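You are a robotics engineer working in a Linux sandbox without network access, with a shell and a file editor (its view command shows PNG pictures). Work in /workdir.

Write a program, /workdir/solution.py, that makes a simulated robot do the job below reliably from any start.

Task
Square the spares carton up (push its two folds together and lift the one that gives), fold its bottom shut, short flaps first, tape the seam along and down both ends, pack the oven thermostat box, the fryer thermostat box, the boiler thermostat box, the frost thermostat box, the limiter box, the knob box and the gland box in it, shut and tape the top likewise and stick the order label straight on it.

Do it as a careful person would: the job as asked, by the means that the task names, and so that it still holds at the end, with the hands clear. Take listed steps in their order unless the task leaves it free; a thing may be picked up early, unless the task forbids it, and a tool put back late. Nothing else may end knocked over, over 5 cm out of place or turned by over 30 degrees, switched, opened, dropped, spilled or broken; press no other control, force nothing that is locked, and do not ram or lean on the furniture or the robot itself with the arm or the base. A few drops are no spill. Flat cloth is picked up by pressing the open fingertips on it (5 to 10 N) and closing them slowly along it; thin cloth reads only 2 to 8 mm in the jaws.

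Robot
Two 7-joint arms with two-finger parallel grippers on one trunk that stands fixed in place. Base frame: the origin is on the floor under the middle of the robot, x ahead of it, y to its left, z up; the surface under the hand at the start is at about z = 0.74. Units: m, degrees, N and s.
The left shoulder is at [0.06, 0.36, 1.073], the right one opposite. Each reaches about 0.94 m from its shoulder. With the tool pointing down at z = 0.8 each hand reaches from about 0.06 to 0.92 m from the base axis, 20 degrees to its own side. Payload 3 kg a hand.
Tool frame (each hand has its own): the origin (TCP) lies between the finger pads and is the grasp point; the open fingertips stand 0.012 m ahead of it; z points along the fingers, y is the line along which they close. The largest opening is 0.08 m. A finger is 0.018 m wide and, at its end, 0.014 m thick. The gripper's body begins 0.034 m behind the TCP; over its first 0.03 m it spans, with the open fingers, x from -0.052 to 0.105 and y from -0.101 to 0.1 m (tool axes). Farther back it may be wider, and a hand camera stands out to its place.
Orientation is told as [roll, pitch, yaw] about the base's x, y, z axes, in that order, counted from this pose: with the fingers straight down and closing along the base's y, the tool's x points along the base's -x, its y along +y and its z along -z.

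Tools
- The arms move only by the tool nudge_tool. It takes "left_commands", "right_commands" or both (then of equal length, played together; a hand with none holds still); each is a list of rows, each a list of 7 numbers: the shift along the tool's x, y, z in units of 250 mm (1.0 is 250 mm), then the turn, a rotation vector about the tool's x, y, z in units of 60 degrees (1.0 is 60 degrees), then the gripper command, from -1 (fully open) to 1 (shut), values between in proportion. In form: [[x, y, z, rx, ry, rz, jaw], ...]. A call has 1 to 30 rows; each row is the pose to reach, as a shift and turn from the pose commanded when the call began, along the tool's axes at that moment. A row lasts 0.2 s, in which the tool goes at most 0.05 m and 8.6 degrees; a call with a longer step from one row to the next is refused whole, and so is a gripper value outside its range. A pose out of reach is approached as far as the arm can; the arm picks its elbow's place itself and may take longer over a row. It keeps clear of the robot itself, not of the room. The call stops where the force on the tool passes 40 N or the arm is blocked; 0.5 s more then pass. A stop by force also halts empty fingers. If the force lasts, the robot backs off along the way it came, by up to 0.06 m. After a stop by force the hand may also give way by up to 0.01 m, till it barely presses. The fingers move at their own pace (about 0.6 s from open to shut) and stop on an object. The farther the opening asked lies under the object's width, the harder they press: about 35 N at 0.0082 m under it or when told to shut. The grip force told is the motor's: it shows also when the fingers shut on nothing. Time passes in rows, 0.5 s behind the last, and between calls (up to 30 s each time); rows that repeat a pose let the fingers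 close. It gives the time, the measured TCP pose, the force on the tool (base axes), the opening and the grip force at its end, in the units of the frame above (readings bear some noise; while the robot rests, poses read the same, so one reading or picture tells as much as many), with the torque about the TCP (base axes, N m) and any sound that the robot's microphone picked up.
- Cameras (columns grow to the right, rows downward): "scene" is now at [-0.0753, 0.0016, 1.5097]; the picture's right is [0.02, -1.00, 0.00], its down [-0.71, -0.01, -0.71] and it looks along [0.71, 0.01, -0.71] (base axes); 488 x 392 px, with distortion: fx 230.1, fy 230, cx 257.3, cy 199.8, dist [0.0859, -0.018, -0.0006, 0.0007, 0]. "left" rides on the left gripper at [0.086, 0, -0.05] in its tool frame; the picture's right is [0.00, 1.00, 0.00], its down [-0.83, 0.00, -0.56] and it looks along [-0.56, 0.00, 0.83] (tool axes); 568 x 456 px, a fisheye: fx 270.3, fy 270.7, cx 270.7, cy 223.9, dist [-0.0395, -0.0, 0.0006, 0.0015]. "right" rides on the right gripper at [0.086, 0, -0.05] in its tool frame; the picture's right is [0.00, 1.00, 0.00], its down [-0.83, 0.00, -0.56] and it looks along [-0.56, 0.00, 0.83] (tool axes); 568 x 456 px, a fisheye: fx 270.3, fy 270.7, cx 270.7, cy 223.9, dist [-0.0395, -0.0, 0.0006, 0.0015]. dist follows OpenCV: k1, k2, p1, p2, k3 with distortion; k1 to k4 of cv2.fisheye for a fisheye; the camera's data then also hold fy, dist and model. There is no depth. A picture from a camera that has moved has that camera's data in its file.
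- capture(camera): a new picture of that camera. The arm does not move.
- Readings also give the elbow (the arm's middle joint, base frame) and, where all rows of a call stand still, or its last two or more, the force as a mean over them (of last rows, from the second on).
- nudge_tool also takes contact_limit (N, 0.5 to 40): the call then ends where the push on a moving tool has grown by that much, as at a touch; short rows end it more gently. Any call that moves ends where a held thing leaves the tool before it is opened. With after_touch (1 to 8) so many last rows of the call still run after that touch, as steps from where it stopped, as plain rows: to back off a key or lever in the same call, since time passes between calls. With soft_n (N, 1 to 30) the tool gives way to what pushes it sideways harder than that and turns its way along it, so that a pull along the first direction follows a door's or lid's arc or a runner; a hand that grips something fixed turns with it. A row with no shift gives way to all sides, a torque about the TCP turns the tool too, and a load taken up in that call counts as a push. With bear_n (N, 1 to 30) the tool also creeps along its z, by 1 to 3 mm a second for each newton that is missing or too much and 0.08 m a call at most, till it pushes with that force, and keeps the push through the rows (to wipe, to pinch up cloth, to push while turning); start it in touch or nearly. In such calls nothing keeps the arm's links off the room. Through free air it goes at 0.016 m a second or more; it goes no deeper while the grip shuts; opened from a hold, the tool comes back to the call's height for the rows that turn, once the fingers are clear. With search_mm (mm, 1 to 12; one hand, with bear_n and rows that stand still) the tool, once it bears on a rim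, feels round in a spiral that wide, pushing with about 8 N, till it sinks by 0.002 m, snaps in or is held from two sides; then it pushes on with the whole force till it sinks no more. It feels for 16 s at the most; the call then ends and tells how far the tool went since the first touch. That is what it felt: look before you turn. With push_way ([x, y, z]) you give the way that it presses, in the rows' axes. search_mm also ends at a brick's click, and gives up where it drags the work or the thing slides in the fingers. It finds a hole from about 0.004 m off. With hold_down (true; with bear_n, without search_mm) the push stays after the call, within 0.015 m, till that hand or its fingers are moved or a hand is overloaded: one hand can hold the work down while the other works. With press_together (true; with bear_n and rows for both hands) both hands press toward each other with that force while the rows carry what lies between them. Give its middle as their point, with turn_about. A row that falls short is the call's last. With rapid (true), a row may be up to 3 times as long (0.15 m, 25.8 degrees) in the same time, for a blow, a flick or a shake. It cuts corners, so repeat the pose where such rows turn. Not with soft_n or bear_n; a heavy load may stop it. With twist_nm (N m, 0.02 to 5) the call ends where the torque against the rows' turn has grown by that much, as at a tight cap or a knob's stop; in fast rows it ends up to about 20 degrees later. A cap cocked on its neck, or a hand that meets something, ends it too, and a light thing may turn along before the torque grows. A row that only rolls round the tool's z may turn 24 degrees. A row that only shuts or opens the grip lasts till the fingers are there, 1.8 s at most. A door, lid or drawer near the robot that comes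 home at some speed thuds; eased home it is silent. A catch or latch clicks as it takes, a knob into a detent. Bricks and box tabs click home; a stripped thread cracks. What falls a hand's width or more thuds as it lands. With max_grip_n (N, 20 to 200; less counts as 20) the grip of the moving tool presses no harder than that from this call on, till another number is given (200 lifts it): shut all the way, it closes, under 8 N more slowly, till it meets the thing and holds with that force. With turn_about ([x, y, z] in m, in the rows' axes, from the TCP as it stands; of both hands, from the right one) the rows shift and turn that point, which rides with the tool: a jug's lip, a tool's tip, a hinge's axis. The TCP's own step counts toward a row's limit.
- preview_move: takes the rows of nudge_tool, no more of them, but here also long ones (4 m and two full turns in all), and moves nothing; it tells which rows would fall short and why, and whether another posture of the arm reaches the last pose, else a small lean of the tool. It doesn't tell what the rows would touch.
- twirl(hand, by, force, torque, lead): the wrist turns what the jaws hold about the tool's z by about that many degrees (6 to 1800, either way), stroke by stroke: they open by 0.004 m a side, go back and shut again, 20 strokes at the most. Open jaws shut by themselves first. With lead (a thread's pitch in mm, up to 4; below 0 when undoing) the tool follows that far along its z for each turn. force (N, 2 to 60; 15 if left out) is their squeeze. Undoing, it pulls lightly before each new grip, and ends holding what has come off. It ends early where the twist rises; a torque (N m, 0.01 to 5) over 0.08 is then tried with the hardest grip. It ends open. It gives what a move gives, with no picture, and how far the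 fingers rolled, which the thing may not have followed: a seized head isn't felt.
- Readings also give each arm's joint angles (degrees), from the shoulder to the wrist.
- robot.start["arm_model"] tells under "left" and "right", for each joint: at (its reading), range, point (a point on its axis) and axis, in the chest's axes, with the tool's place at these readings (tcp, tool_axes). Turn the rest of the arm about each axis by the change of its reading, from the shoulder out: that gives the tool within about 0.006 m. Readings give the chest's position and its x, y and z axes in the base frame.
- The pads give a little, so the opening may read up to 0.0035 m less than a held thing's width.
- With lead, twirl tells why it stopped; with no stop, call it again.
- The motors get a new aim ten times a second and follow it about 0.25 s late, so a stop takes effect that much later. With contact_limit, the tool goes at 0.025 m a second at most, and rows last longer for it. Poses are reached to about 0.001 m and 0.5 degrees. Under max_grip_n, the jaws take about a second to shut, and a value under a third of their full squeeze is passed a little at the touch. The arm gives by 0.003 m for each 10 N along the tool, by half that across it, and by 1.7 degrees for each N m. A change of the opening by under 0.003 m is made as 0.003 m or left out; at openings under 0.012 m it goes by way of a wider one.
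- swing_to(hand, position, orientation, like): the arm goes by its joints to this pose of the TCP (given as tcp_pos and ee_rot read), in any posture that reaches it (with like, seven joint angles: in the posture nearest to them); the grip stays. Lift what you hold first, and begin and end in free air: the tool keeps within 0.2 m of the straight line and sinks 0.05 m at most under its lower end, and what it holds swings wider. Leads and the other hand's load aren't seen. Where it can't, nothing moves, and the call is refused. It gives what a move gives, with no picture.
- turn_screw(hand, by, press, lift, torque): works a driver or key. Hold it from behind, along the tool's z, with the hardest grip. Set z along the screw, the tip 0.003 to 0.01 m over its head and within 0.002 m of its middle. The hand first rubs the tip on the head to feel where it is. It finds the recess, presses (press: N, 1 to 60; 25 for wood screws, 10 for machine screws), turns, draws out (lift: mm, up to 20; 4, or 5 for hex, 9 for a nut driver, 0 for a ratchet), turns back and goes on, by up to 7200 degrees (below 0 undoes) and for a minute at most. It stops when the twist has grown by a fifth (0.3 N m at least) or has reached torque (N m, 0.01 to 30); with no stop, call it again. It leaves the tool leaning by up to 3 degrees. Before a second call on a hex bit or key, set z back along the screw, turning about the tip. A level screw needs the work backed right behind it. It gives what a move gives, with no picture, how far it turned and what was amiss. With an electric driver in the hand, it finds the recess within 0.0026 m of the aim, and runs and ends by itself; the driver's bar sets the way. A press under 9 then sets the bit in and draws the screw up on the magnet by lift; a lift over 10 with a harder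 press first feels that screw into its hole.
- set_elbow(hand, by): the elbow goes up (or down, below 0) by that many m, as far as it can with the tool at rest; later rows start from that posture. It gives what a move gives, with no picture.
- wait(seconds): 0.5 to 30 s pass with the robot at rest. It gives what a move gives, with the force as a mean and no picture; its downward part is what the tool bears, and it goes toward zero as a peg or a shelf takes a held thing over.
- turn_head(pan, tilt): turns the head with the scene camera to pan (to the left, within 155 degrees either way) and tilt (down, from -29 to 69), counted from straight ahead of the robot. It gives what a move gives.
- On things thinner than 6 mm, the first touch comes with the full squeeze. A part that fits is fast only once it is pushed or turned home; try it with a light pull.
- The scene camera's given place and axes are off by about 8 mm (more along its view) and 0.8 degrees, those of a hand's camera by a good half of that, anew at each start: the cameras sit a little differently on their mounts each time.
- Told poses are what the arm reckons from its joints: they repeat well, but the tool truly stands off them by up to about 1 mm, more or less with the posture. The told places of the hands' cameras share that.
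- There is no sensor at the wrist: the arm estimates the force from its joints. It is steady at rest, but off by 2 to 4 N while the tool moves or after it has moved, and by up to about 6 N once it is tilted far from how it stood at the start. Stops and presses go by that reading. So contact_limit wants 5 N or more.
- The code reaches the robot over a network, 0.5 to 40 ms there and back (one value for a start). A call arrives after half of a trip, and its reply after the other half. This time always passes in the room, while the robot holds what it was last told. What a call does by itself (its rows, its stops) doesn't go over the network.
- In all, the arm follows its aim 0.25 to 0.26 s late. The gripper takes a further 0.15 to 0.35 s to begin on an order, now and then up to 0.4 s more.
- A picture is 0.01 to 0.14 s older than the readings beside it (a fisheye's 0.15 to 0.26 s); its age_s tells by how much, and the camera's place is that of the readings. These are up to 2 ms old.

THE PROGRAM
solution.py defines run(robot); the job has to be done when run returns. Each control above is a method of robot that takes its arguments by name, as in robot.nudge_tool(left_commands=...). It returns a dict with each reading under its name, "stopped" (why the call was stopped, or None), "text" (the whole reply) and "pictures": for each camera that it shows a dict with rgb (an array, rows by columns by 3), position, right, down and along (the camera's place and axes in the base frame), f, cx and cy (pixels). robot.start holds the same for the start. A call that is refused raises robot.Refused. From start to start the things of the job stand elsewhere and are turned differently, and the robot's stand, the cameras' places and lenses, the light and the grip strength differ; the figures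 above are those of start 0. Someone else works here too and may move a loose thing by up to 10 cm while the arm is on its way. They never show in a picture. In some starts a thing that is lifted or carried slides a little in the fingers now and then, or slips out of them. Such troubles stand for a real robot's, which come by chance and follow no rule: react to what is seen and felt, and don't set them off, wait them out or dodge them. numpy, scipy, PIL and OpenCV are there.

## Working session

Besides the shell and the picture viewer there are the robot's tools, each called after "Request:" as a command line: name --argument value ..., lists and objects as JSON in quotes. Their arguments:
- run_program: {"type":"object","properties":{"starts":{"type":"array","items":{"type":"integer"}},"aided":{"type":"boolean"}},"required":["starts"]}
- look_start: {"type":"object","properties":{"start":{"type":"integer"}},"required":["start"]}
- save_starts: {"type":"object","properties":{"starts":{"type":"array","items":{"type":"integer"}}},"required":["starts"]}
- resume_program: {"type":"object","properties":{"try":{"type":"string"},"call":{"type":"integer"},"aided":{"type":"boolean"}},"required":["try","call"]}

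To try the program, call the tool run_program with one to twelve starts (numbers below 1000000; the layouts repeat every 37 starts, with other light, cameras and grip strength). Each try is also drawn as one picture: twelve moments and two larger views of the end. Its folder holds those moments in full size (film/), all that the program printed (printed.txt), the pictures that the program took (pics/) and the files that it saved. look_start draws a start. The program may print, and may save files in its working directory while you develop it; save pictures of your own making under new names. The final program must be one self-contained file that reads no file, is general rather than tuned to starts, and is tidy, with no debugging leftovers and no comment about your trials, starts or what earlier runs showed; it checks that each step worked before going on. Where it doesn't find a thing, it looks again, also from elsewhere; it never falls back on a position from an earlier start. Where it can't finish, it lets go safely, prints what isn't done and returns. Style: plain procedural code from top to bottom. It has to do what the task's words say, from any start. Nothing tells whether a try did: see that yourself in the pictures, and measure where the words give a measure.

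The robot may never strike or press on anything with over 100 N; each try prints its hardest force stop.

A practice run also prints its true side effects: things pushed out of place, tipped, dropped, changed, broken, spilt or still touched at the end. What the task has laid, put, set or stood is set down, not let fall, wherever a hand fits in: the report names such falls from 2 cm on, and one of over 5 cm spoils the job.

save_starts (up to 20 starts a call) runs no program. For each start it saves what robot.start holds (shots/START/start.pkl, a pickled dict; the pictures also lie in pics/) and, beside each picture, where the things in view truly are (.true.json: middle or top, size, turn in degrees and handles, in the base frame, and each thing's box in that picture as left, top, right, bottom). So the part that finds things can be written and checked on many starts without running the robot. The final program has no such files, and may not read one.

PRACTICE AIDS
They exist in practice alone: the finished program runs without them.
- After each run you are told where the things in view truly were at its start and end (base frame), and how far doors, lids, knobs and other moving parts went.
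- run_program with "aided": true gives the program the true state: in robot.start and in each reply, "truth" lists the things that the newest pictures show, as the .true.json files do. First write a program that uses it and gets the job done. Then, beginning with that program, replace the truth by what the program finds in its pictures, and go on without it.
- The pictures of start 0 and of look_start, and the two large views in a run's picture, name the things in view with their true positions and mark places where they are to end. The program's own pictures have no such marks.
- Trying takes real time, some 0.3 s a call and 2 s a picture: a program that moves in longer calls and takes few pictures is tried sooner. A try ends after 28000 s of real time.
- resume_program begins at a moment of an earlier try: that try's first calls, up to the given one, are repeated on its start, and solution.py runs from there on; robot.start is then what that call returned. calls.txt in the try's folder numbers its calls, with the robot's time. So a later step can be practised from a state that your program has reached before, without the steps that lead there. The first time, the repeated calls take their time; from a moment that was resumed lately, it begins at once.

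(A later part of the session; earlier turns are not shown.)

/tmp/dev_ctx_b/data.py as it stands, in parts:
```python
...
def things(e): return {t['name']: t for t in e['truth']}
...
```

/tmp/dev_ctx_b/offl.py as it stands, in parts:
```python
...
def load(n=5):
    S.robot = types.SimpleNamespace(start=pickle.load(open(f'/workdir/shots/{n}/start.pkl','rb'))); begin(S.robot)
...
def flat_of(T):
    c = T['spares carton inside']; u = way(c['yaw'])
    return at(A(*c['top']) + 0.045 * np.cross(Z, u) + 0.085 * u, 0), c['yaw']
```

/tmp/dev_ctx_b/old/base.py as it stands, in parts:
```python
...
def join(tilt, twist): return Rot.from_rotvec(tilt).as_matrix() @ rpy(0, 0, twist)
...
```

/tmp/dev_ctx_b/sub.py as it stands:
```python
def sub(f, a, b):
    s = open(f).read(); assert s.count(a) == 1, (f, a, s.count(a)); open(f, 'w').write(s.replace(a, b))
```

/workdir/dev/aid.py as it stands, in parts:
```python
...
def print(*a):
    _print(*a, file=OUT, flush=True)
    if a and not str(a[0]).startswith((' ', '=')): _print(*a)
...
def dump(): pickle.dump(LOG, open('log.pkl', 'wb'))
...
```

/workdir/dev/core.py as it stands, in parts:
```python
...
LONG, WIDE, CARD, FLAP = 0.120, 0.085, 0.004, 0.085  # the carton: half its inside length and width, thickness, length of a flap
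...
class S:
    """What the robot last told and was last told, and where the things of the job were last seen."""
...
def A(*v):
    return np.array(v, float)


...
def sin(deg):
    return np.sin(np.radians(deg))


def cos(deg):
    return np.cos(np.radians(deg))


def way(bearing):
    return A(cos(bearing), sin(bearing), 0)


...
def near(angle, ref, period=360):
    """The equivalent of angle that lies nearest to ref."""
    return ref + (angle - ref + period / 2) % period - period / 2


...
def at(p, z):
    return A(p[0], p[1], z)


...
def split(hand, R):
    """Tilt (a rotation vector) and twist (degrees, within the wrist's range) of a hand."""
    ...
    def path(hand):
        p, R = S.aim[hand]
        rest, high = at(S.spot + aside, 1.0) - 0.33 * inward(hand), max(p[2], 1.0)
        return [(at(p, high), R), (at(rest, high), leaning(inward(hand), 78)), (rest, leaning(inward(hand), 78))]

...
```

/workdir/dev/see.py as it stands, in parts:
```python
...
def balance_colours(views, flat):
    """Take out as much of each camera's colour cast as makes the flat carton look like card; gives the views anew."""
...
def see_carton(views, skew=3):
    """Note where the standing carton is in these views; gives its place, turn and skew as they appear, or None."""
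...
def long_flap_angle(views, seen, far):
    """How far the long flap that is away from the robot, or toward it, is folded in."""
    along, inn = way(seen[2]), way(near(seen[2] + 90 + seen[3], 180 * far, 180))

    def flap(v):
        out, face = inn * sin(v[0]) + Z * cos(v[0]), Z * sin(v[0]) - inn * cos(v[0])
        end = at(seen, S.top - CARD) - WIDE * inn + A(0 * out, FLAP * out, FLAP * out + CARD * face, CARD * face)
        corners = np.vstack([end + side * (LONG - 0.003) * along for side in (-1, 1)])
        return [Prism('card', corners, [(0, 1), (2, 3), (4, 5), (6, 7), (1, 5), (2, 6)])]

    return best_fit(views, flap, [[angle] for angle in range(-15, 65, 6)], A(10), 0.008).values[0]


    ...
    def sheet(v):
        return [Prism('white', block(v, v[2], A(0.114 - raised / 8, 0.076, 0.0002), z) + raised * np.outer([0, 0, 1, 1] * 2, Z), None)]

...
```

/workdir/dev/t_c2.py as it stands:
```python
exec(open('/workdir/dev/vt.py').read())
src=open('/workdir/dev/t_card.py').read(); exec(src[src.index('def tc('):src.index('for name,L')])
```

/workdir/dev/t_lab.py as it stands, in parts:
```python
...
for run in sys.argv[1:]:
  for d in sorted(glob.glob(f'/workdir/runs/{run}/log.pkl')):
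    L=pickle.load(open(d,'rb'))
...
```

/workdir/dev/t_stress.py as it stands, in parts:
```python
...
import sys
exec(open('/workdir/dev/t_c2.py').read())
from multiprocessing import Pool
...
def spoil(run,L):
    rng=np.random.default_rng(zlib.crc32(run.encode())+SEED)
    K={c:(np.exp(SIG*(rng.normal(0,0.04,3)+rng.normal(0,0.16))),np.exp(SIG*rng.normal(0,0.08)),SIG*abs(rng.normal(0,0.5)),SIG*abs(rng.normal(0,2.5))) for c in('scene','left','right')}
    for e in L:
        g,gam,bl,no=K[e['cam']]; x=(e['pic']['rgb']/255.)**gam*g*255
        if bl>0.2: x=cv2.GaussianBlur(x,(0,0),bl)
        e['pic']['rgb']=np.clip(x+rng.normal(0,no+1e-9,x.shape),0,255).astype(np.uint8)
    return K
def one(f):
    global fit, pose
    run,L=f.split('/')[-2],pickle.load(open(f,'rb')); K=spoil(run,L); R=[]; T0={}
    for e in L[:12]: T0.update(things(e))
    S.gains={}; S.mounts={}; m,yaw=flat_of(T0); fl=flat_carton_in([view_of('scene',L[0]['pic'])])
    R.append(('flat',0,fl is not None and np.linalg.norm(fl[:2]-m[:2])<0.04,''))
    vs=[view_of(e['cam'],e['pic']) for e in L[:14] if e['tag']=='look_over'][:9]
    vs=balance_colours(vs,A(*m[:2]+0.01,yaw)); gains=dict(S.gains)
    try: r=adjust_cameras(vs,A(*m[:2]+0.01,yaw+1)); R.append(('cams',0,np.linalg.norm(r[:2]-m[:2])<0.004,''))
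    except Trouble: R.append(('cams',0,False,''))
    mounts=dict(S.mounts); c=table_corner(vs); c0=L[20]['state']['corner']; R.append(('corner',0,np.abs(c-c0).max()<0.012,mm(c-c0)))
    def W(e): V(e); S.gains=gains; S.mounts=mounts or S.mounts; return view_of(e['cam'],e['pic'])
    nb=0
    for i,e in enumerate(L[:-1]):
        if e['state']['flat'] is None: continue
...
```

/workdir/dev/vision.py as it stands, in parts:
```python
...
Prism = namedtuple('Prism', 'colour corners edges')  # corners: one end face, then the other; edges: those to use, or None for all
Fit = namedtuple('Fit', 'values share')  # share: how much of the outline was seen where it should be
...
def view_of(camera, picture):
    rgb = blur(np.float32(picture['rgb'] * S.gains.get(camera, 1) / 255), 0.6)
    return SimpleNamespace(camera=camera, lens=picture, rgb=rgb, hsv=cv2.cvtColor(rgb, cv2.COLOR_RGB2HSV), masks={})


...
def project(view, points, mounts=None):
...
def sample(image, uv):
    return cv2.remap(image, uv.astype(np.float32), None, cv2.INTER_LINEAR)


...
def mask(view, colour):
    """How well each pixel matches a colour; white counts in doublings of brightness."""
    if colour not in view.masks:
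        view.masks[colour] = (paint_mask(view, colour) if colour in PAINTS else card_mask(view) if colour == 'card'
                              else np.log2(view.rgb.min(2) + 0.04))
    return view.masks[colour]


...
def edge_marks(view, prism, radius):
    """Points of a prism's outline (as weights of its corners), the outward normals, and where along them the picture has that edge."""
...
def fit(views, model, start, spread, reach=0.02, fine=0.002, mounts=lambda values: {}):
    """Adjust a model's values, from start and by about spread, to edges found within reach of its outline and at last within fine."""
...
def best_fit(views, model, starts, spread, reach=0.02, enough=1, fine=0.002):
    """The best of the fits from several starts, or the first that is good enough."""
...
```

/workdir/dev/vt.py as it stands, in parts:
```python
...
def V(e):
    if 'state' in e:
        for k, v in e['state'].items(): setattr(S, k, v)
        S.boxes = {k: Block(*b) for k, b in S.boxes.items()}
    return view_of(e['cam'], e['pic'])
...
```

View /workdir/view/a.png

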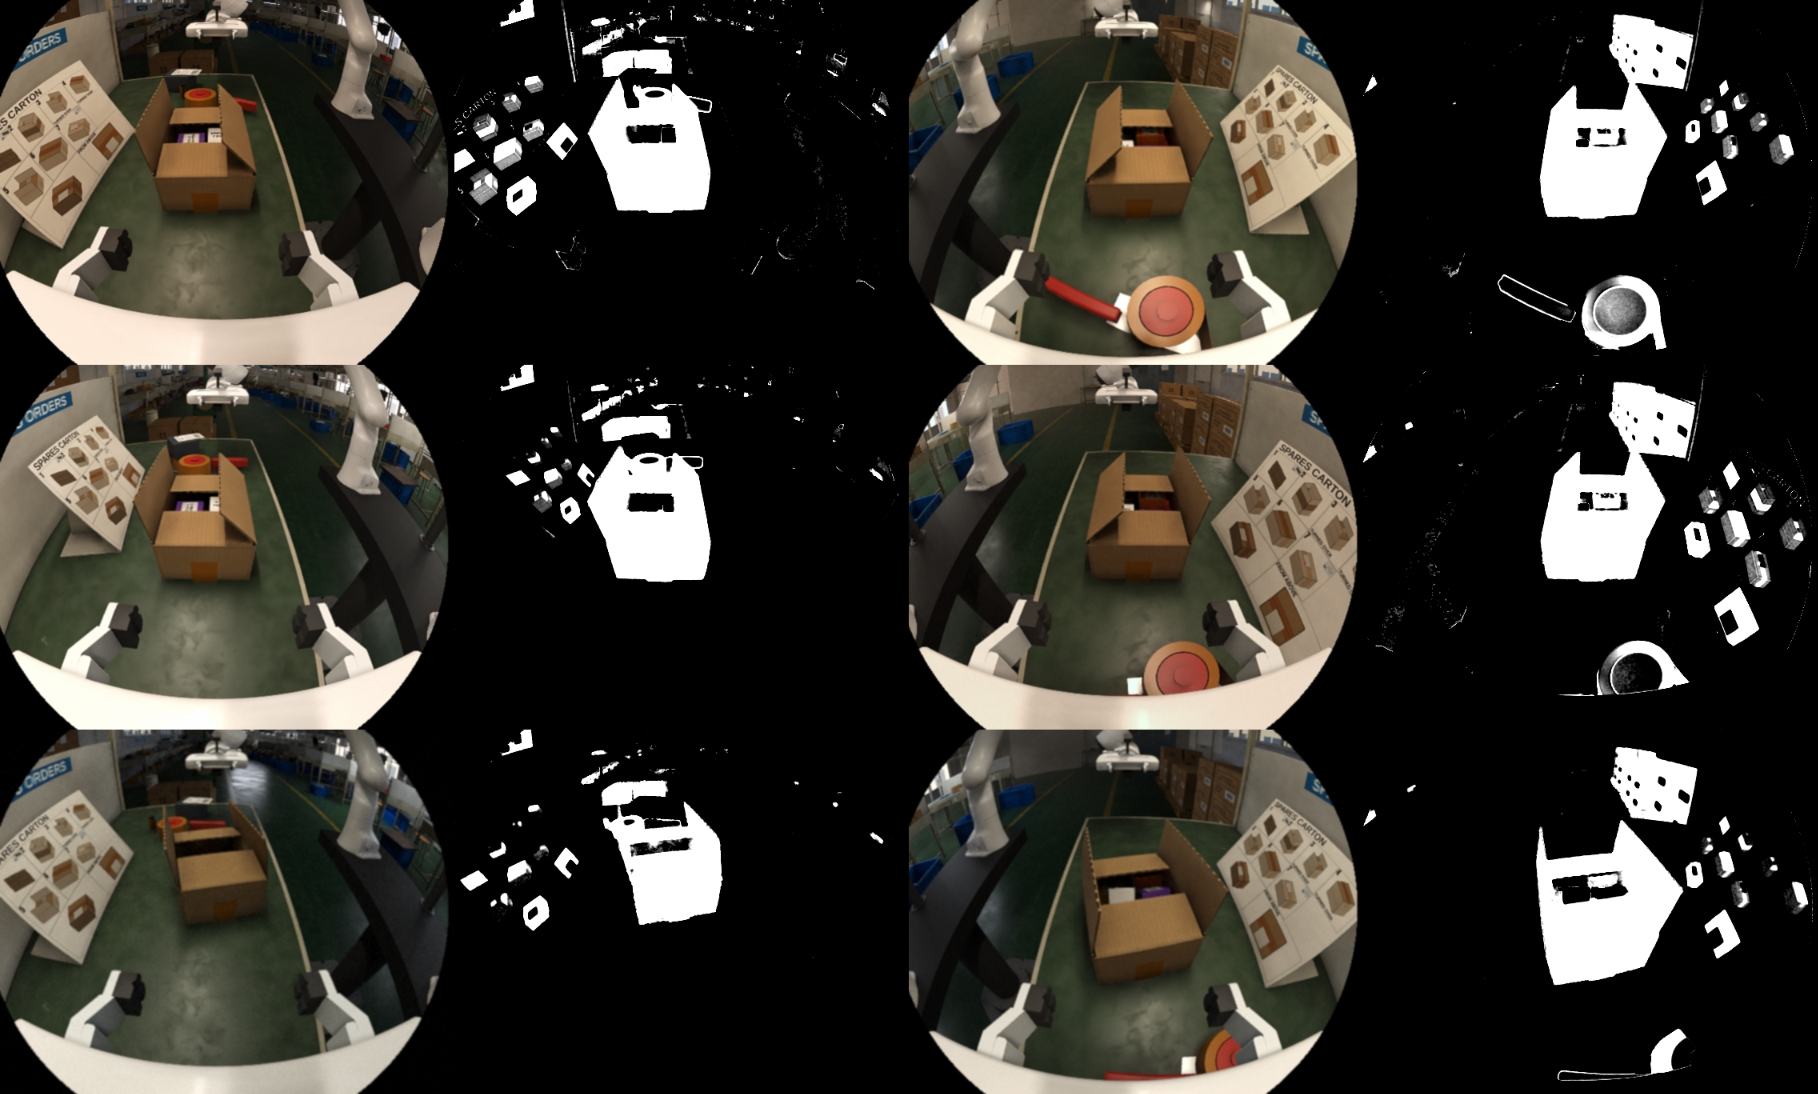

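```bash
cd /workdir/dev; cat > t_lg.py <<'E'
import sys
exec(open('/workdir/dev/t_c2.py').read())
from multiprocessing import Pool
cv2.setNumThreads(1)
def flaps(views,seen,far):
    along, inn = way(seen[2]), way(near(seen[2] + 90 + seen[3], 180 * far, 180))
    def flap(v):
        out, face = inn * sin(v[0]) + Z * cos(v[0]), Z * sin(v[0]) - inn * cos(v[0])
        end = at(seen, S.top - CARD) - WIDE * inn + A(0 * out, FLAP * out, FLAP * out + CARD * face, CARD * face)
        corners = np.vstack([end + side * (LONG - 0.003) * along for side in (-1, 1)])
        return [Prism('card', corners, [(0, 1), (2, 3), (4, 5), (6, 7), (1, 5), (2, 6)])]
    out=[]
    for a in range(-15,65,6):
        f=fit(views,flap,[a],A(10),0.008); n=sum(edge_marks(v,flap(f.values)[0],3)[3] for v in views)
        out.append((round(f.values[0]),round(f.share,2),n))
    return out
for run,i in (('113_start73',79),('112_start99',84),('110_start66',81)):
    L=pickle.load(open(f'/workdir/runs/{run}/log.pkl','rb'))
    vs=[V(L[i]),V(L[i+1])]; seen=see_carton(vs,3)
    for far in (0,1): print(run,far,flaps(vs,seen,far))
E
python3 t_lg.py
```

```text
113_start73 0 [(0, np.float64(0.02), 80), (0, np.float64(0.02), 80), (1, np.float64(0.04), 80), (14, np.float64(0.24), 101), (16, np.float64(0.02), 80), (16, np.float64(0.02), 80), (42, np.float64(0.44), 85), (42, np.float64(0.44), 85), (42, np.float64(0.44), 85), (42, np.float64(0.44), 85), (42, np.float64(0.44), 85), (42, np.float64(0.44), 85), (42, np.float64(0.44), 85), (60, np.float64(0.02), 89)]
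113_start73 1 [(-10, np.float64(0.64), 85), (-10, np.float64(0.64), 85), (-10, np.float64(0.64), 85), (-10, np.float64(0.64), 85), (-10, np.float64(0.62), 85), (23, np.float64(0.04), 100), (25, np.float64(0.03), 79), (27, np.float64(0.08), 79), (27, np.float64(0.08), 79), (38, np.float64(0.06), 79), (43, np.float64(0.05), 82), (48, np.float64(0.04), 84), (68, np.float64(0.05), 87), (69, np.float64(0.04), 89)]
112_start99 0 [(-14, np.float64(0.02), 83), (-14, np.float64(0.02), 83), (6, np.float64(0.06), 80), (13, np.float64(0.1), 79), (16, np.float64(0.2), 101), (16, np.float64(0.2), 101), (18, np.float64(0.06), 79), (46, np.float64(0.36), 85), (46, np.float64(0.34), 85), (46, np.float64(0.34), 85), (46, np.float64(0.34), 85), (46, np.float64(0.34), 85), (46, np.float64(0.34), 85), (46, np.float64(0.34), 85)]
112_start99 1 [(-10, np.float64(0.46), 85), (-10, np.float64(0.46), 85), (-10, np.float64(0.46), 85), (-10, np.float64(0.46), 85), (-10, np.float64(0.45), 85), (-9, np.float64(0.5), 85), (29, np.float64(0.06), 79), (29, np.float64(0.08), 80), (29, np.float64(0.08), 80), (37, np.float64(0.02), 80), (39, np.float64(0.04), 81), (61, np.float64(0.03), 87), (63, np.float64(0.02), 87), (73, np.float64(0.06), 90)]
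110_start66 0 [(12, np.float64(0.46), 85), (12, np.float64(0.45), 85), (12, np.float64(0.45), 85), (12, np.float64(0.44), 85), (12, np.float64(0.45), 85), (12, np.float64(0.46), 85), (12, np.float64(0.47), 85), (13, np.float64(0.51), 85), (13, np.float64(0.52), 85), (42, np.float64(0.02), 88), (45, np.float64(0.04), 89), (59, np.float64(0.03), 93), (66, np.float64(0.05), 95), (68, np.float64(0.04), 95)]
110_start66 1 [(-9, np.float64(0.6), 87), (-9, np.float64(0.57), 87), (-9, np.float64(0.6), 87), (-9, np.float64(0.57), 87), (-9, np.float64(0.59), 87), (-6, np.float64(0.53), 86), (23, np.float64(0.06), 83), (24, np.float64(0.04), 84), (38, np.float64(0.06), 84), (39, np.float64(0.08), 84), (46, np.float64(0.06), 87), (51, np.float64(0.02), 87), (47, np.float64(0.06), 87), (63, np.float64(0.03), 90)]
```

```bash
cd /workdir/dev; cat > t_lg.py <<'E'
import sys
sys.argv=['x','0','0']
exec(open('/workdir/dev/t_stress.py').read())
def flaps(views,seen,far,spread,fine):
    along, inn = way(seen[2]), way(near(seen[2] + 90 + seen[3], 180 * far, 180))
    def flap(v):
        out, face = inn * sin(v[0]) + Z * cos(v[0]), Z * sin(v[0]) - inn * cos(v[0])
        end = at(seen, S.top - CARD) - WIDE * inn + A(0 * out, FLAP * out, FLAP * out + CARD * face, CARD * face) + (v[1:] if len(v)>1 else 0)
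        corners = np.vstack([end + side * (LONG - 0.003) * along for side in (-1, 1)])
        return [Prism('card', corners, [(0, 1), (2, 3), (4, 5), (6, 7), (1, 5), (2, 6)])]
    return [fit(views,flap,[a]+[0]*(len(spread)-1),spread,0.008,fine) for a in range(-15,65,6)]
VAR=[(A(10),0.002),(A(10),0.008),(A(10,.001,.001,.001),0.002),(A(10,.002,.002,.002),0.002)]
def one(f):
    run,L=f.split('/')[-2],pickle.load(open(f,'rb')); R=[]; rng=np.random.default_rng(1)
    for i,e in enumerate(L[:-1]):
        if (e['tag'],e['cam'])!=('find_carton','left'): continue
        T={**things(e),**things(L[i+1])}; vs=[V(e),V(L[i+1])]
        if abs(sin(S.yaw))<0.95: continue
        a={''.join(w[0] for w in n[14:].split()):x['now'] for n,x in T.items() if n.startswith('spares carton') and 'now' in x}; k='bt'[S.top<0.9]+'f'
        lg=[a[s+k] for s in 'fb' if s+k in a]
        if len(lg)<2 or max(lg)>80: continue
        S.mounts={c:m+rng.normal(0,1,6)*A(.0005,.0005,.0007,.001,.001,.001) for c,m in S.mounts.items()}
        seen=see_carton(vs,3)
        if seen is None or abs(sin(S.yaw))<0.95: continue
        for far in (0,1):
            row=[]
            for sp,fine in VAR:
                F=flaps(vs,seen,far,sp,fine); 
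                good=[x for x in F if min(abs(x.values[0]-t) for t in lg)<5]; b=max(good,key=lambda x:x.share) if good else Fit([999],0)
                bad=max([x.share for x in F if abs(x.values[0]-b.values[0])>10]+[0])
                row.append((b.share,bad,min(abs(b.values[0]-t) for t in lg)))
            R.append(row)
    return R
fs=[f for pat in ('113_*','112_*') for f in sorted(glob.glob(f'/workdir/runs/{pat}/log.pkl')) if __import__('os').path.getsize(f)>4e7]
with Pool(2) as P: R=np.array(sum(P.map(one,fs),[]))
print(R.shape)
for k,v in enumerate(VAR): print(v,'margin',np.round(np.percentile(R[:,k,0]-R[:,k,1],[0,1,3,10,50]),2),'good',np.round(np.percentile(R[:,k,0],[0,3,50]),2),'bad',np.round(np.percentile(R[:,k,1],[50,97,100]),2),'err',np.round(np.percentile(R[:,k,2],[50,97,100]),1))
E
time python3 t_lg.py
```

```text
(202, 4, 3)
(array([10.]), 0.002) margin [-0.17 -0.01  0.07  0.24  0.48] good [0.27 0.38 0.61] bad [0.14 0.39 0.54] err [0.4 1.8 3. ]
(array([10.]), 0.008) margin [-0.05  0.07  0.13  0.25  0.57] good [0.43 0.5  0.74] bad [0.19 0.45 0.58] err [0.4 1.6 2.2]
(array([10.   ,  0.001,  0.001,  0.001]), 0.002) margin [-0.2  -0.09  0.01  0.19  0.51] good [0.27 0.39 0.67] bad [0.16 0.49 0.58] err [0.5 1.5 2.7]
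(array([10.   ,  0.002,  0.002,  0.002]), 0.002) margin [-0.08 -0.04  0.04  0.16  0.54] good [0.31 0.43 0.7 ] bad [0.18 0.49 0.56] err [0.4 1.5 1.9]
real	1m20.617s
user	2m28.746s
sys	0m1.683s
```

```bash
cd /workdir/dev; cat > t_lg.py <<'E'
import sys
SG=sys.argv[1]; sys.argv=['x',SG,'0']
exec(open('/workdir/dev/t_stress.py').read())
ANG=np.arange(-20,70)
def sweep(views,seen,far,kind):
    along, inn = way(seen[2]), way(near(seen[2] + 90 + seen[3], 180 * far, 180))
    hinge = at(seen, S.top - CARD) - WIDE * inn
    def card(angle, s, r, t=0.5):
        out, face = inn * sin(angle) + Z * cos(angle), Z * sin(angle) - inn * cos(angle)
        P = hinge + np.asarray(s)[:,None,None]*along + np.asarray(r)[None,:,None]*out + t*CARD*face
        return np.mean([sample(mask(v,'card'),project(v,P)) for v in views])
    s=np.linspace(-0.112,0.112,15)
    if kind==0: return np.array([2*card(a,s,[0.08])-card(a,s,[0.09]) for a in ANG])
    if kind==1: return np.array([2*card(a,s,[0.08])-card(a+5,s,[0.085])/2-card(a-5,s,[0.085])/2 for a in ANG])
    if kind==2: return np.array([2*card(a,s,[0.081])-card(a,s,[0.089])+card(a,[-0.113,0.113],np.linspace(.03,.08,6))*2-card(a,[-0.121,0.121],np.linspace(.03,.08,6)) for a in ANG])/2
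def flaps(views,seen,far,spread,fine):
    along, inn = way(seen[2]), way(near(seen[2] + 90 + seen[3], 180 * far, 180))
    def flap(v):
        out, face = inn * sin(v[0]) + Z * cos(v[0]), Z * sin(v[0]) - inn * cos(v[0])
        end = at(seen, S.top - CARD) - WIDE * inn + A(0 * out, FLAP * out, FLAP * out + CARD * face, CARD * face) + (v[1:] if len(v)>1 else 0)
        corners = np.vstack([end + side * (LONG - 0.003) * along for side in (-1, 1)])
        return [Prism('card', corners, [(0, 1), (2, 3), (4, 5), (6, 7), (1, 5), (2, 6)])]
    out=[]
    for a in range(-15,65,6):
        f=fit(views,flap,[a]+[0]*(len(spread)-1),spread,0.008,fine); c=flap(f.values)[0].corners
        P=np.linspace((c[1]+c[2])/2*0.94+0.06*c[0],(c[5]+c[6])/2*0.94+0.06*c[4],20)[None,1:-1]
        out.append((f.values[0],f.share,np.mean([sample(mask(v,'card'),project(v,P)) for v in views])))
    return np.array(out)
def one(f):
    run,L=f.split('/')[-2],pickle.load(open(f,'rb')); R=[]; rng=np.random.default_rng(1); spoil(run,L); T0={}
    for e in L[:12]: T0.update(things(e))
    m,yaw=flat_of(T0); S.gains={};S.mounts={}
    balance_colours([view_of(e['cam'],e['pic']) for e in L[:14] if e['tag']=='look_over'][:9],A(*m[:2]+0.01,yaw))
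    for i,e in enumerate(L[:-1]):
        if (e['tag'],e['cam'])!=('find_carton','left'): continue
        T={**things(e),**things(L[i+1])}; vs=[V(e),V(L[i+1])]
        if abs(sin(S.yaw))<0.95: continue
        a={''.join(w[0] for w in n[14:].split()):x['now'] for n,x in T.items() if n.startswith('spares carton') and 'now' in x}; k='bt'[S.top<0.9]+'f'
        lg=[a[s+k] for s in 'fb' if s+k in a]
        if len(lg)<2 or max(lg)>80: continue
        S.mounts={c:m+rng.normal(0,1,6)*A(.0005,.0005,.0007,.001,.001,.001) for c,m in S.mounts.items()}
        seen=see_carton(vs,3)
        if seen is None or abs(sin(S.yaw))<0.95: continue
        for far in (0,1):
            R.append((run,i,far,lg,flaps(vs,seen,far,A(10),0.008),[sweep(vs,seen,far,k) for k in range(3)]))
    return R
fs=[f for pat in ('113_*','112_*','110_*') for f in sorted(glob.glob(f'/workdir/runs/{pat}/log.pkl')) if __import__('os').path.getsize(f)>4e7]
with Pool(2) as P: R=sum(P.map(one,fs),[])
pickle.dump(R,open('/tmp/lg.pkl','wb'))
def rep(name,get):
    M=[]
    for r in R:
        a,s=get(r); ref=r[4][np.argmax(r[4][:,1]+2*r[4][:,2]),0]; t=min(r[3],key=lambda x:abs(x-ref))
        g=np.abs(a-t)<6; M.append(((s[g].max() if g.any() else -9)-s[np.abs(a-t)>12].max(),abs(a[s.argmax()]-t)))
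    M=np.array(M); print(name,np.round(np.percentile(M[:,0],[0,0.5,1,3,10,50]),2),np.round(np.percentile(M[:,1],[50,97,99,100]),1))
print(len(R))
for w in (0,1,2): rep(f'fit+{w}',lambda r:(r[4][:,0],r[4][:,1]+w*r[4][:,2]))
for k in range(3): rep(f'sweep{k}',lambda r:(ANG,r[5][k]))
E
time python3 t_lg.py 1
```

```text
310
fit+0 [-0.06  0.03  0.1   0.2   0.3   0.62] [ 0.4  1.8  2.1 26.6]
fit+1 [0.32 0.41 0.46 0.57 0.68 0.84] [0.4 1.7 1.9 2.2]
fit+2 [0.28 0.39 0.48 0.6  0.73 1.07] [0.4 1.7 2.  2.7]
sweep0 [0.11 0.28 0.32 0.44 0.55 0.74] [1.3 3.2 4.  5.1]
sweep1 [0.19 0.22 0.23 0.26 0.37 0.48] [0.6 2.2 3.1 3.6]
sweep2 [0.07 0.12 0.16 0.29 0.37 0.52] [0.9 2.4 3.1 3.6]
real	1m27.412s
user	2m32.914s
sys	0m6.336s
```

```bash
cd /workdir/dev; cat > /tmp/q.py <<'E'
import pickle,numpy as np
R=pickle.load(open('/tmp/lg.pkl','rb')); ANG=np.arange(-20,70)
def rep(name,get):
    M=[]
    for r in R:
        a,s=get(r); ref=r[4][np.argmax(r[4][:,1]+2*r[4][:,2]),0]; t=min(r[3],key=lambda x:abs(x-ref))
        g=np.abs(a-t)<6; M.append(((s[g].max() if g.any() else -9)-s[np.abs(a-t)>12].max(),abs(a[s.argmax()]-t)))
    M=np.array(M); print(name,np.round(np.percentile(M[:,0],[0,0.5,1,3,10,50]),2),np.round(np.percentile(M[:,1],[50,97,99,100]),1))
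rep('0+1',lambda r:(ANG,(r[5][0]+r[5][1])/2))
rep('0+1+2',lambda r:(ANG,(r[5][0]+r[5][1]+r[5][2])/3))
print(np.histogram([x for r in R for x in r[3]],bins=np.arange(-20,80,5)))
E
python3 /tmp/q.py
```

```text
0+1 [0.16 0.22 0.26 0.37 0.47 0.61] [1.  3.1 3.6 5.1]
0+1+2 [0.17 0.19 0.21 0.36 0.44 0.59] [0.9 2.2 3.  3.6]
(array([  0,   0, 332,   0,   0,   0,   4,   4,   0,   0, 102,   8, 164,
         6,   0,   0,   0,   0,   0]), array([-20, -15, -10,  -5,   0,   5,  10,  15,  20,  25,  30,  35,  40,
        45,  50,  55,  60,  65,  70,  75]))
```

```bash
cd /workdir/dev; cat >> /tmp/q.py <<'E'
v=np.array([r[4][np.argmax(r[4][:,1]+r[4][:,2]),0] for r in R]); print(np.sort(np.round(v[(v>20)&(v<38)],1)))
print(sorted(set(round(x) for r in R for x in r[3])))
E
python3 /tmp/q.py; cat sub.py; grep -h "shorts" /workdir/runs/11[0-3]_*/log.txt | awk '{gsub(/[\[\]]/,""); m=($2<$3)?$2:$3; printf "%.1f\n", m}' | sort -n | uniq -c
```

```text
0+1 [0.16 0.22 0.26 0.37 0.47 0.61] [1.  3.1 3.6 5.1]
0+1+2 [0.17 0.19 0.21 0.36 0.44 0.59] [0.9 2.2 3.  3.6]
(array([  0,   0, 332,   0,   0,   0,   4,   4,   0,   0, 102,   8, 164,
         6,   0,   0,   0,   0,   0]), array([-20, -15, -10,  -5,   0,   5,  10,  15,  20,  25,  30,  35,  40,
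        45,  50,  55,  60,  65,  70,  75]))
[33.8 33.8 34.  34.  34.  34.  34.1 34.1 34.1 34.2 34.2 34.3 34.3 34.4
 34.4 34.4 34.4 34.5 34.5 34.6 34.6 34.6 34.6 34.6 34.6 34.7 34.7 34.7
 34.8 34.8 34.8 34.9 34.9 34.9 34.9 34.9 34.9 35.  35.  35.  35.  35.
 35.  35.  35.2 35.2 35.2 35.2 35.2 35.2 35.3 36.9 37.1]
[-9, -8, -7, 12, 16, 17, 34, 35, 37, 39, 42, 43, 44, 45, 46, 47]
def sub(f, a, b):
    s = open(f).read(); assert s.count(a) == 1, (f, a, s.count(a)); open(f, 'w').write(s.replace(a, b))
     42 0.0
     44 0.1
      3 0.6
      5 0.7
     21 0.8
     17 0.9
      5 1.0
      5 1.1
      3 1.2
      2 1.7
      1 1.9
      9 2.0
     13 2.1
     17 2.2
      7 2.3
      4 2.4
      3 2.5
      1 123.0
      1 131.0
```

```bash
cd /workdir/dev; PYTHONPATH=. python3 - <<'E'
from sub import sub
sub('see.py',"""    return best_fit(views, flap, [[angle] for angle in range(-15, 65, 6)], A(10), 0.008).values[0]
""","""    def merit(found):
        rim = np.linspace(*(A(0.06, 0.47, 0.47, 0) @ flap(found.values)[0].corners.reshape(2, 4, 3)), 20)[None, 1:-1]
        return found.share + np.mean([sample(mask(view, 'card'), project(view, rim)) for view in views])

    return max((fit(views, flap, [angle], A(10), 0.008, 0.008) for angle in range(-15, 65, 6)), key=merit).values[0]
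""")
E
time python3 t_stress.py 1 1 '113_*' '112_*' '110_*'
```

```text
113_start54 find_boxes11:lim0.71/126 find_boxes11:gla0.46/14
112_start104 gun27:False
112_start92 find_carton81:True
110_start42 label124:False
110_start63 gun88:False
110_start66 shorts81:[78.7, 78.9]
110_start67 label123:False
{'flat': '0/27', 'cams': '0/27', 'corner': '0/27', 'find_boxes': '2/371', 'gun': '2/114', 'folds': '0/27', 'find_carton': '1/630', 'slide': '0/55', 'seam': '0/18', 'end': '0/36', 'shorts': '1/170', 'longs': '0/170', 'pick': '0/252', 'stow': '0/199', 'label_on_carton': '0/75', 'label': '2/31', 'lay_label': '0/52'}
real	2m30.087s
user	4m47.870s
sys	0m6.081s
```

```bash
cd /workdir/dev; python3 t_stress.py 1.5 2 '113_*' '112_*' '110_*'; python3 t_stress.py 1.5 3 '113_*' '112_*' '110_*'; python3 t_stress.py 2 4 '113_*' '112_*' '110_*'
```

```text
113_start36 gun12:False gun30:False pick62:fro0.89/208 gun87:False gun92:False
113_start40 find_boxes11:ove0.62/297 find_boxes11:fry0.38/234 find_boxes11:lim0.88/241 find_boxes11:kno0.33/336 find_boxes11:gla0.00/1000 slide35:none find_boxes55:lim0.90/153 find_boxes55:gla0.32/4 pick59:fry0.49/178 pick71:lim0.78/156 pick77:gla0.07/1 lay_label108:False label_on_carton111:False label_on_carton114:False
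113_start54 cams0: find_boxes11:fro0.29/2 find_boxes11:lim0.93/170 find_boxes11:kno0.96/203 find_boxes11:gla0.00/1000 slide32:none find_boxes52:fro0.49/2 find_boxes52:lim0.93/169 find_boxes52:kno0.95/203 find_boxes52:gla0.29/16 pick66:lim0.42/203 pick72:gla0.36/5 slide89:none lay_label103:False label_on_carton106:False label_on_carton109:False
113_start92 find_carton84:True
113_start97 flat0:
112_start104 gun27:False gun90:False
112_start69 slide36:none
112_start70 gun34:False stow67:True
112_start92 find_boxes11:kno0.96/226 find_carton83:True
110_start42 find_carton122:True label124:False
110_start54 gun29:False gun87:False gun92:False
110_start63 slide33:none slide90:none
110_start67 gun25:False gun31:False gun88:False label123:False
{'flat': '1/27', 'cams': '1/27', 'corner': '0/27', 'find_boxes': '16/371', 'gun': '13/114', 'folds': '0/27', 'find_carton': '3/630', 'slide': '6/55', 'seam': '0/18', 'end': '0/36', 'shorts': '0/169', 'longs': '0/169', 'pick': '6/252', 'stow': '1/199', 'label_on_carton': '4/75', 'label': '2/31', 'lay_label': '2/52'}
113_start36 slide32:none
113_start54 find_boxes11:fro0.49/17
113_start92 find_carton82:True
112_start81 lay_label111:False label_on_carton114:False
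112_start93 gun13:False gun26:False
110_start42 label124:False
110_start54 cams0: find_boxes11:gla0.00/1000 gun29:False find_boxes51:gla0.08/3 pick56:fry0.36/125 pick72:gla0.35/7 find_carton80:False find_carton82:False gun87:False gun92:False find_carton95:False find_carton97:False find_carton100:False find_carton106:False find_carton109:False
110_start58 flat0:
110_start62 flat0:
Still running in the background as job /tmp/bash_jobs.1000/e1040f692d3b (pid 11439).
```

```bash
sleep 200; tail -n +15 /tmp/bash_jobs.1000/e1040f692d3b/stdout | cut -c1-330
```

```text
113_start36 slide32:none
113_start54 find_boxes11:fro0.49/17
113_start92 find_carton82:True
112_start81 lay_label111:False label_on_carton114:False
112_start93 gun13:False gun26:False
110_start42 label124:False
110_start54 cams0: find_boxes11:gla0.00/1000 gun29:False find_boxes51:gla0.08/3 pick56:fry0.36/125 pick72:gla0.35/7 find_carton80:False find_carton82:False gun87:False gun92:False find_carton95:False find_carton97:False find_carton100:False find_carton106:False find_carton109:False
110_start58 flat0:
110_start62 flat0:
110_start66 flat0: pick14:fro0.60/14 find_carton19:False gun32:False find_carton40:True find_carton47:False pick64:fro0.76/6 find_carton78:True find_carton83:False find_carton98:False gun105:False find_carton108:False find_carton110:False find_carton113:False
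110_start67 lay_label105:False lay_label106:False lay_label107:False lay_label109:False lay_label110:False lay_label111:False lay_label113:False lay_label115:False label123:False
{'flat': '3/27', 'cams': '1/27', 'corner': '0/27', 'find_boxes': '3/371', 'gun': '7/114', 'folds': '0/27', 'find_carton': '17/630', 'slide': '1/55', 'seam': '0/18', 'end': '0/36', 'shorts': '0/166', 'longs': '0/166', 'pick': '4/252', 'stow': '0/199', 'label_on_carton': '1/75', 'label': '2/31', 'lay_label': '9/52'}
113_start40 gun33:False
```

```bash
cd /workdir/dev; cat > t_k.py <<'E'
import sys
A_=sys.argv[1:]; sys.argv=['x','0','0']
exec(open('/workdir/dev/t_stress.py').read())
ims=[]
for spec in A_:
    run,sg,sd,i,col=spec.split(':'); SIG,SEED,i=float(sg),int(sd),int(i)
    L=pickle.load(open(f'/workdir/runs/{run}/log.pkl','rb')); K=spoil(run,L); T0={}
    for e in L[:12]: T0.update(things(e))
    m,yaw=flat_of(T0); S.gains={};S.mounts={}
    if i: balance_colours([view_of(e['cam'],e['pic']) for e in L[:14] if e['tag']=='look_over'][:9],A(*m[:2]+0.01,yaw))
    v=V(L[i]); k=K[v.camera]; print(spec,v.camera,np.round(k[0],2),np.round(k[1:],2),np.round(S.gains.get(v.camera,1),2))
    M=mask(v,col); M=np.clip((M+4)/4,0,1) if col=='white' else M
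    ims+=[np.uint8(np.clip(v.rgb[...,::-1],0,1)*255),np.uint8(np.dstack([M]*3)*255)]
sheet(ims,4,470)
E
python3 t_k.py 113_start36:1.5:2:12:red 113_start40:1.5:2:11:orange 113_start54:1.5:2:11:orange 113_start97:1.5:2:0:card 110_start54:1.5:3:80:card 110_start58:1.5:3:0:card 110_start66:1.5:3:19:card 110_start67:1.5:3:105:white
```

```text
113_start36:1.5:2:12:red right [0.58 0.58 0.63] [0.97 0.4  8.49] [1.   1.   0.89]
113_start40:1.5:2:11:orange left [1.92 2.08 1.83] [1.02 0.25 0.29] [1.26 1.   0.93]
113_start54:1.5:2:11:orange left [1.26 1.26 1.33] [0.94 0.25 8.59] [1.18 1.   0.93]
113_start97:1.5:2:0:card scene [0.69 0.79 0.72] [0.93 0.42 1.48] 1
110_start54:1.5:3:80:card left [0.87 0.92 0.78] [0.91 0.68 3.49] [1.08 1.   1.04]
110_start58:1.5:3:0:card scene [1.33 1.61 1.37] [1.02 0.47 2.52] 1
110_start66:1.5:3:19:card left [0.65 0.57 0.62] [1.19 0.56 3.22] [0.88 1.   1.  ]
110_start67:1.5:3:105:white left [1.61 1.88 1.67] [1.2  2.32 0.75] [1.13 1.   1.14]
```

View /workdir/view/a.png

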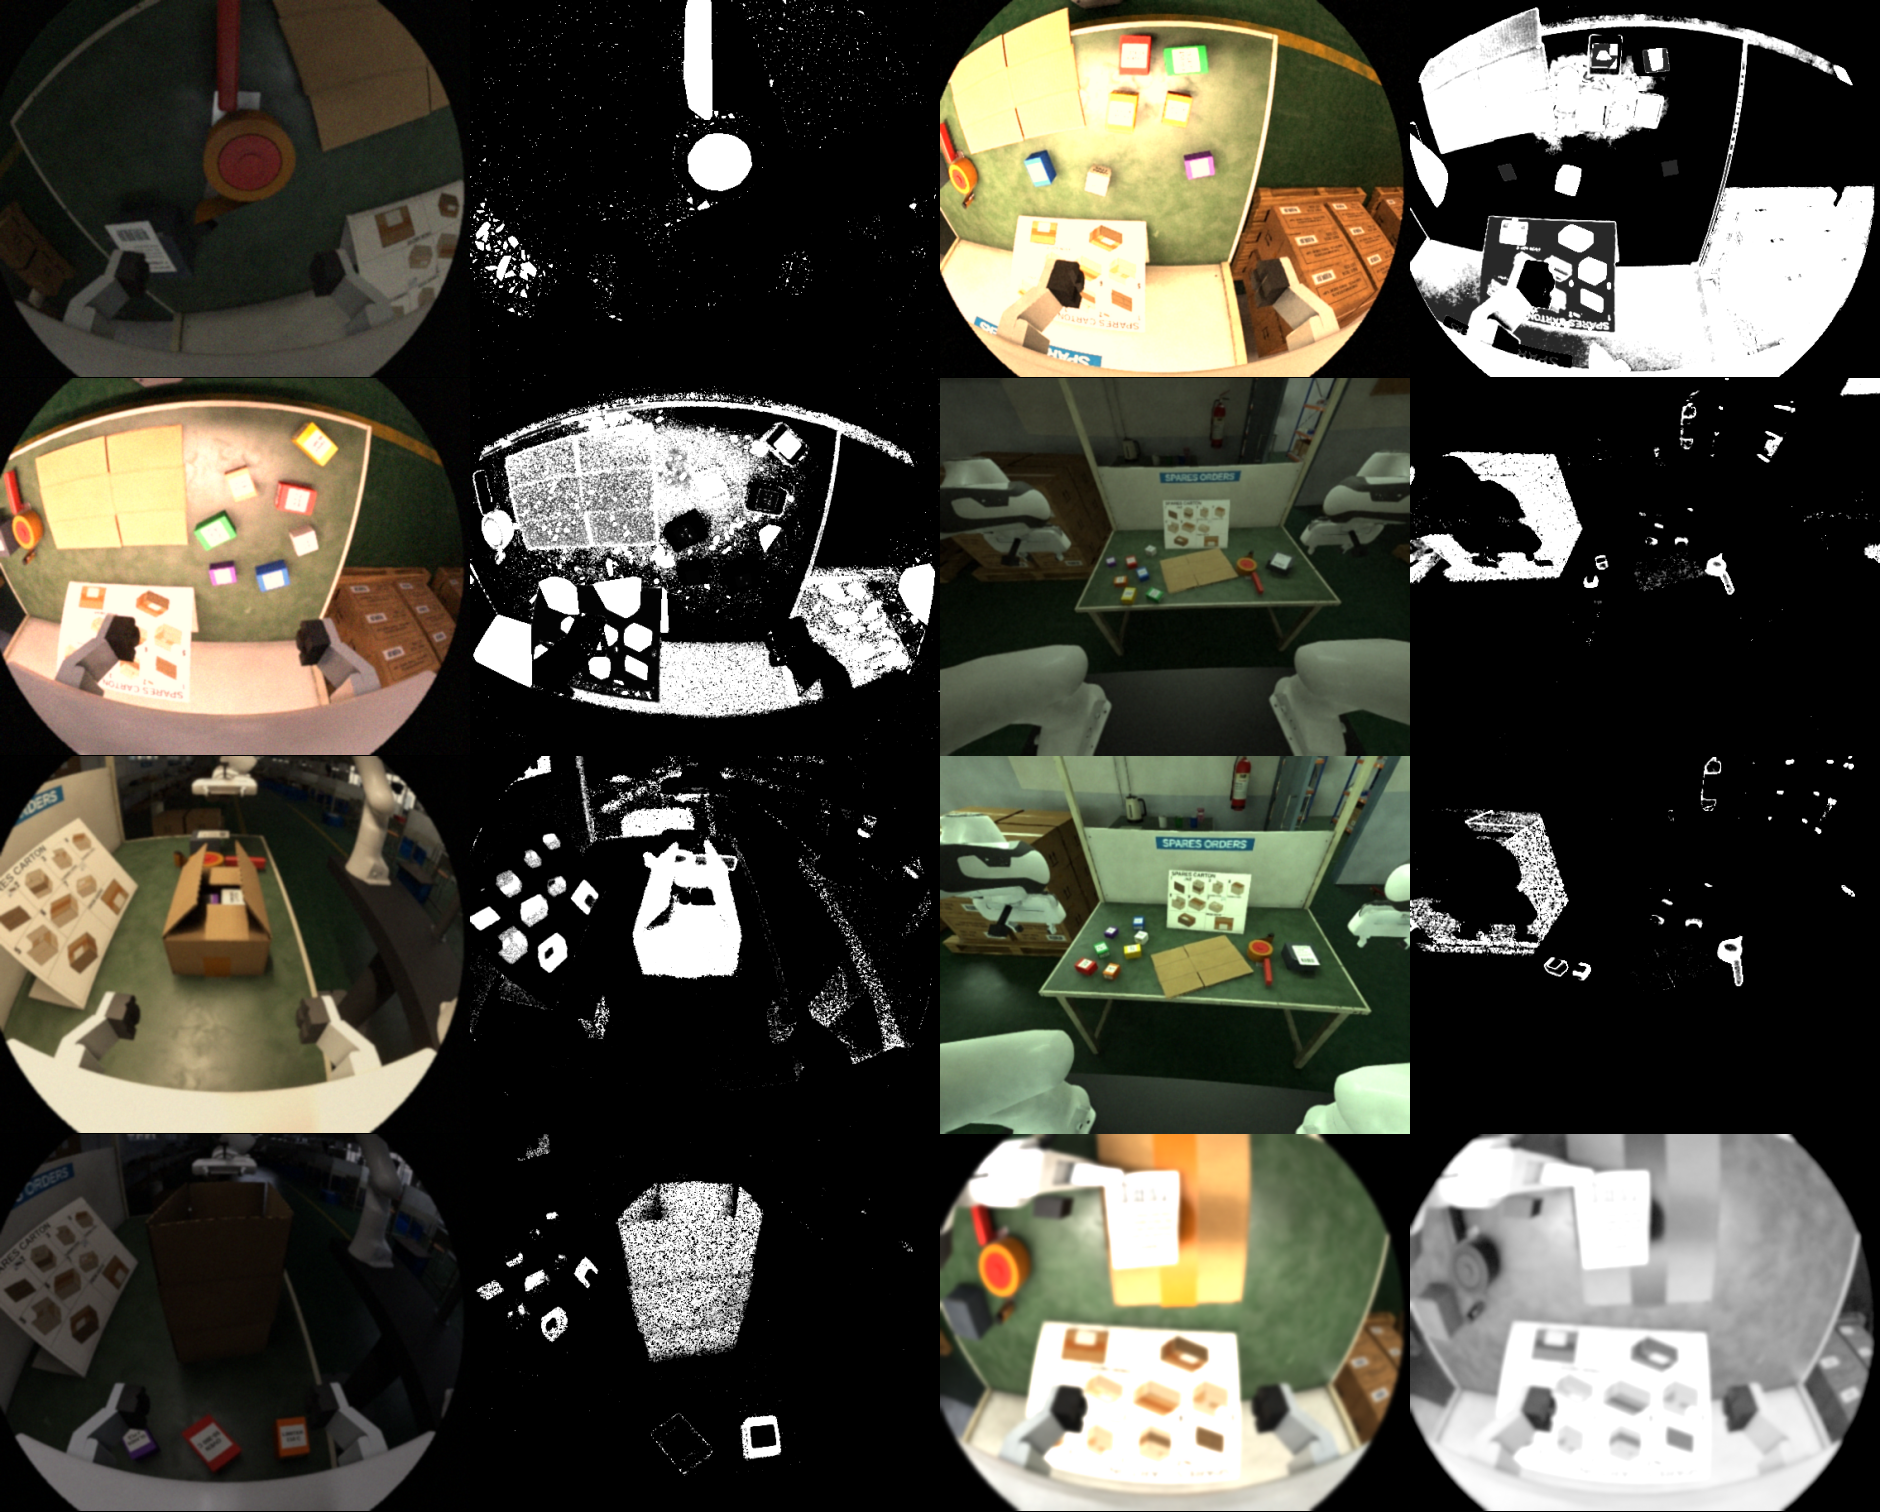

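```bash
cd /workdir/dev; kill -- -$(cat /tmp/bash_jobs.1000/e1040f692d3b/pid) 2>/dev/null; cat t_wb.py | head -30; python3 - <<'E'
import pickle,numpy as np
W=pickle.load(open('/workdir/dev/wb.pkl','rb')); print(type(W),len(W)); print(W[0] if isinstance(W,list) else list(W.items())[0])
E
```

```text
exec(open('/workdir/dev/vt.py').read())
import os
rows=[]; seen=set()
for d in sorted(glob.glob('/workdir/runs/*_start*'),reverse=True):
    name=d.split('/')[-1]; st=name.split('start')[1]
    if int(name[:3])<95 or st in seen or not os.path.exists(d+'/pics'): continue
    fs=sorted(glob.glob(d+'/pics/0[0-4]*.png'))
    if len(fs)<12: continue
    import json
    P=[]
    for f in fs[3:14]:
        j=json.load(open(f[:-3]+'json')); j={k:(np.array(v) if isinstance(v,list) and k!='dist' else v) for k,v in j.items()}; j['rgb']=cv2.imread(f)[...,::-1].copy()
        P.append(view_of(f.split('_')[-1][:-4],j))
    if P[0].camera!='scene' or P[2].camera!='left': continue
    S.mounts={}; flat=flat_carton_in([P[0]])
    if flat is None: print('no flat',name); continue
    seen.add(st)
    for v in P[1:10]:
        uv=project(v,grid((flat[0]-.08,flat[0]+.08,flat[1]-.14,flat[1]+.14),0.752,0.01)); ok=in_sight(v,uv)
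        card=np.median(sample(v.rgb,uv)[ok],0)
        if v.camera=='scene':
            px=v.rgb.reshape(-1,3); g=px.min(1); lo,hi=np.percentile(g,[90,98]); palm=np.median(px[(g>=lo)&(g<=hi)],0)
        else: palm=np.median(v.rgb[400:440,220:320].reshape(-1,3),0)
        rows.append((st,v.camera,card,palm))
pickle.dump(rows,open('wb.pkl','wb')); print(len(seen),'starts')
def hs(c): h=cv2.cvtColor(np.float32(c)[None],cv2.COLOR_RGB2HSV)[0]; return ' '.join(f'{n} '+'/'.join(f'{x:.2f}' if n!='h' else f'{x:.0f}' for x in np.percentile(h[:,i],[0,2,10,50,90,98,100])) for i,n in enumerate('hsv'))
for cam in ('scene','left','right'):
    c=np.array([r[2] for r in rows if r[1]==cam]); p=np.array([r[3] for r in rows if r[1]==cam])
    print(cam,'raw ',hs(c)); print(cam,'wb  ',hs(c/p*p.mean(1,keepdims=True))); print(cam,'palm',hs(p))
<class 'list'> 450
('275', 'scene', array([0.67591655, 0.5415872 , 0.3579241 ], dtype=float32), array([0.6437355 , 0.65443087, 0.64209485], dtype=float32))
```

```bash
cd /workdir/dev; python3 - <<'E'
import pickle,numpy as np
W=pickle.load(open('/workdir/dev/wb.pkl','rb'))
for cam in ('scene','left','right'):
    by={}
    for st,c,card,palm in W:
        if c==cam: by.setdefault(st,[]).append(card)
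    M=np.array([np.median(v,0) for v in by.values()]); st=list(by)
    print(cam,len(M),'R',np.round(np.percentile(M[:,0],[0,5,25,50,75,95,100]),2),'R/G',np.round(np.percentile(M[:,0]/M[:,1],[0,5,50,95,100]),2),'B/G',np.round(np.percentile(M[:,2]/M[:,1],[0,5,50,95,100]),2))
    print('  brightest',[(st[i],np.round(M[i],2).tolist()) for i in np.argsort(-M[:,0])[:3]],'darkest',[(st[i],np.round(M[i],2).tolist()) for i in np.argsort(M[:,0])[:2]])
E
```

```text
scene 50 R [0.41 0.45 0.58 0.66 0.72 0.88 0.96] R/G [1.18 1.21 1.3  1.41 1.45] B/G [0.54 0.57 0.63 0.69 0.74]
  brightest [('73', [0.9599999785423279, 0.6600000262260437, 0.36000001430511475]), ('54', [0.9200000166893005, 0.7599999904632568, 0.5199999809265137]), ('27', [0.8899999856948853, 0.7599999904632568, 0.5299999713897705])] darkest [('240', [0.4099999964237213, 0.3199999928474426, 0.20999999344348907]), ('31', [0.4300000071525574, 0.3199999928474426, 0.20999999344348907])]
left 50 R [0.38 0.42 0.53 0.63 0.68 0.84 0.97] R/G [1.1  1.24 1.32 1.39 1.4 ] B/G [0.54 0.57 0.62 0.67 0.79]
  brightest [('247', [0.9700000286102295, 0.7599999904632568, 0.44999998807907104]), ('54', [0.8899999856948853, 0.6899999976158142, 0.4399999976158142]), ('27', [0.8600000143051147, 0.6899999976158142, 0.47999998927116394])] darkest [('31', [0.3799999952316284, 0.27000001072883606, 0.17000000178813934]), ('240', [0.38999998569488525, 0.28999999165534973, 0.1899999976158142])]
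right 50 R [0.25 0.42 0.52 0.62 0.69 0.91 1.  ] R/G [1.2  1.22 1.32 1.41 1.48] B/G [0.55 0.58 0.63 0.69 0.71]
  brightest [('11', [1.0, 0.8299999833106995, 0.550000011920929]), ('54', [0.9900000095367432, 0.7900000214576721, 0.5]), ('27', [0.9399999976158142, 0.75, 0.5400000214576721])] darkest [('63', [0.25, 0.1899999976158142, 0.10999999940395355]), ('31', [0.30000001192092896, 0.2199999988079071, 0.14000000059604645])]
```

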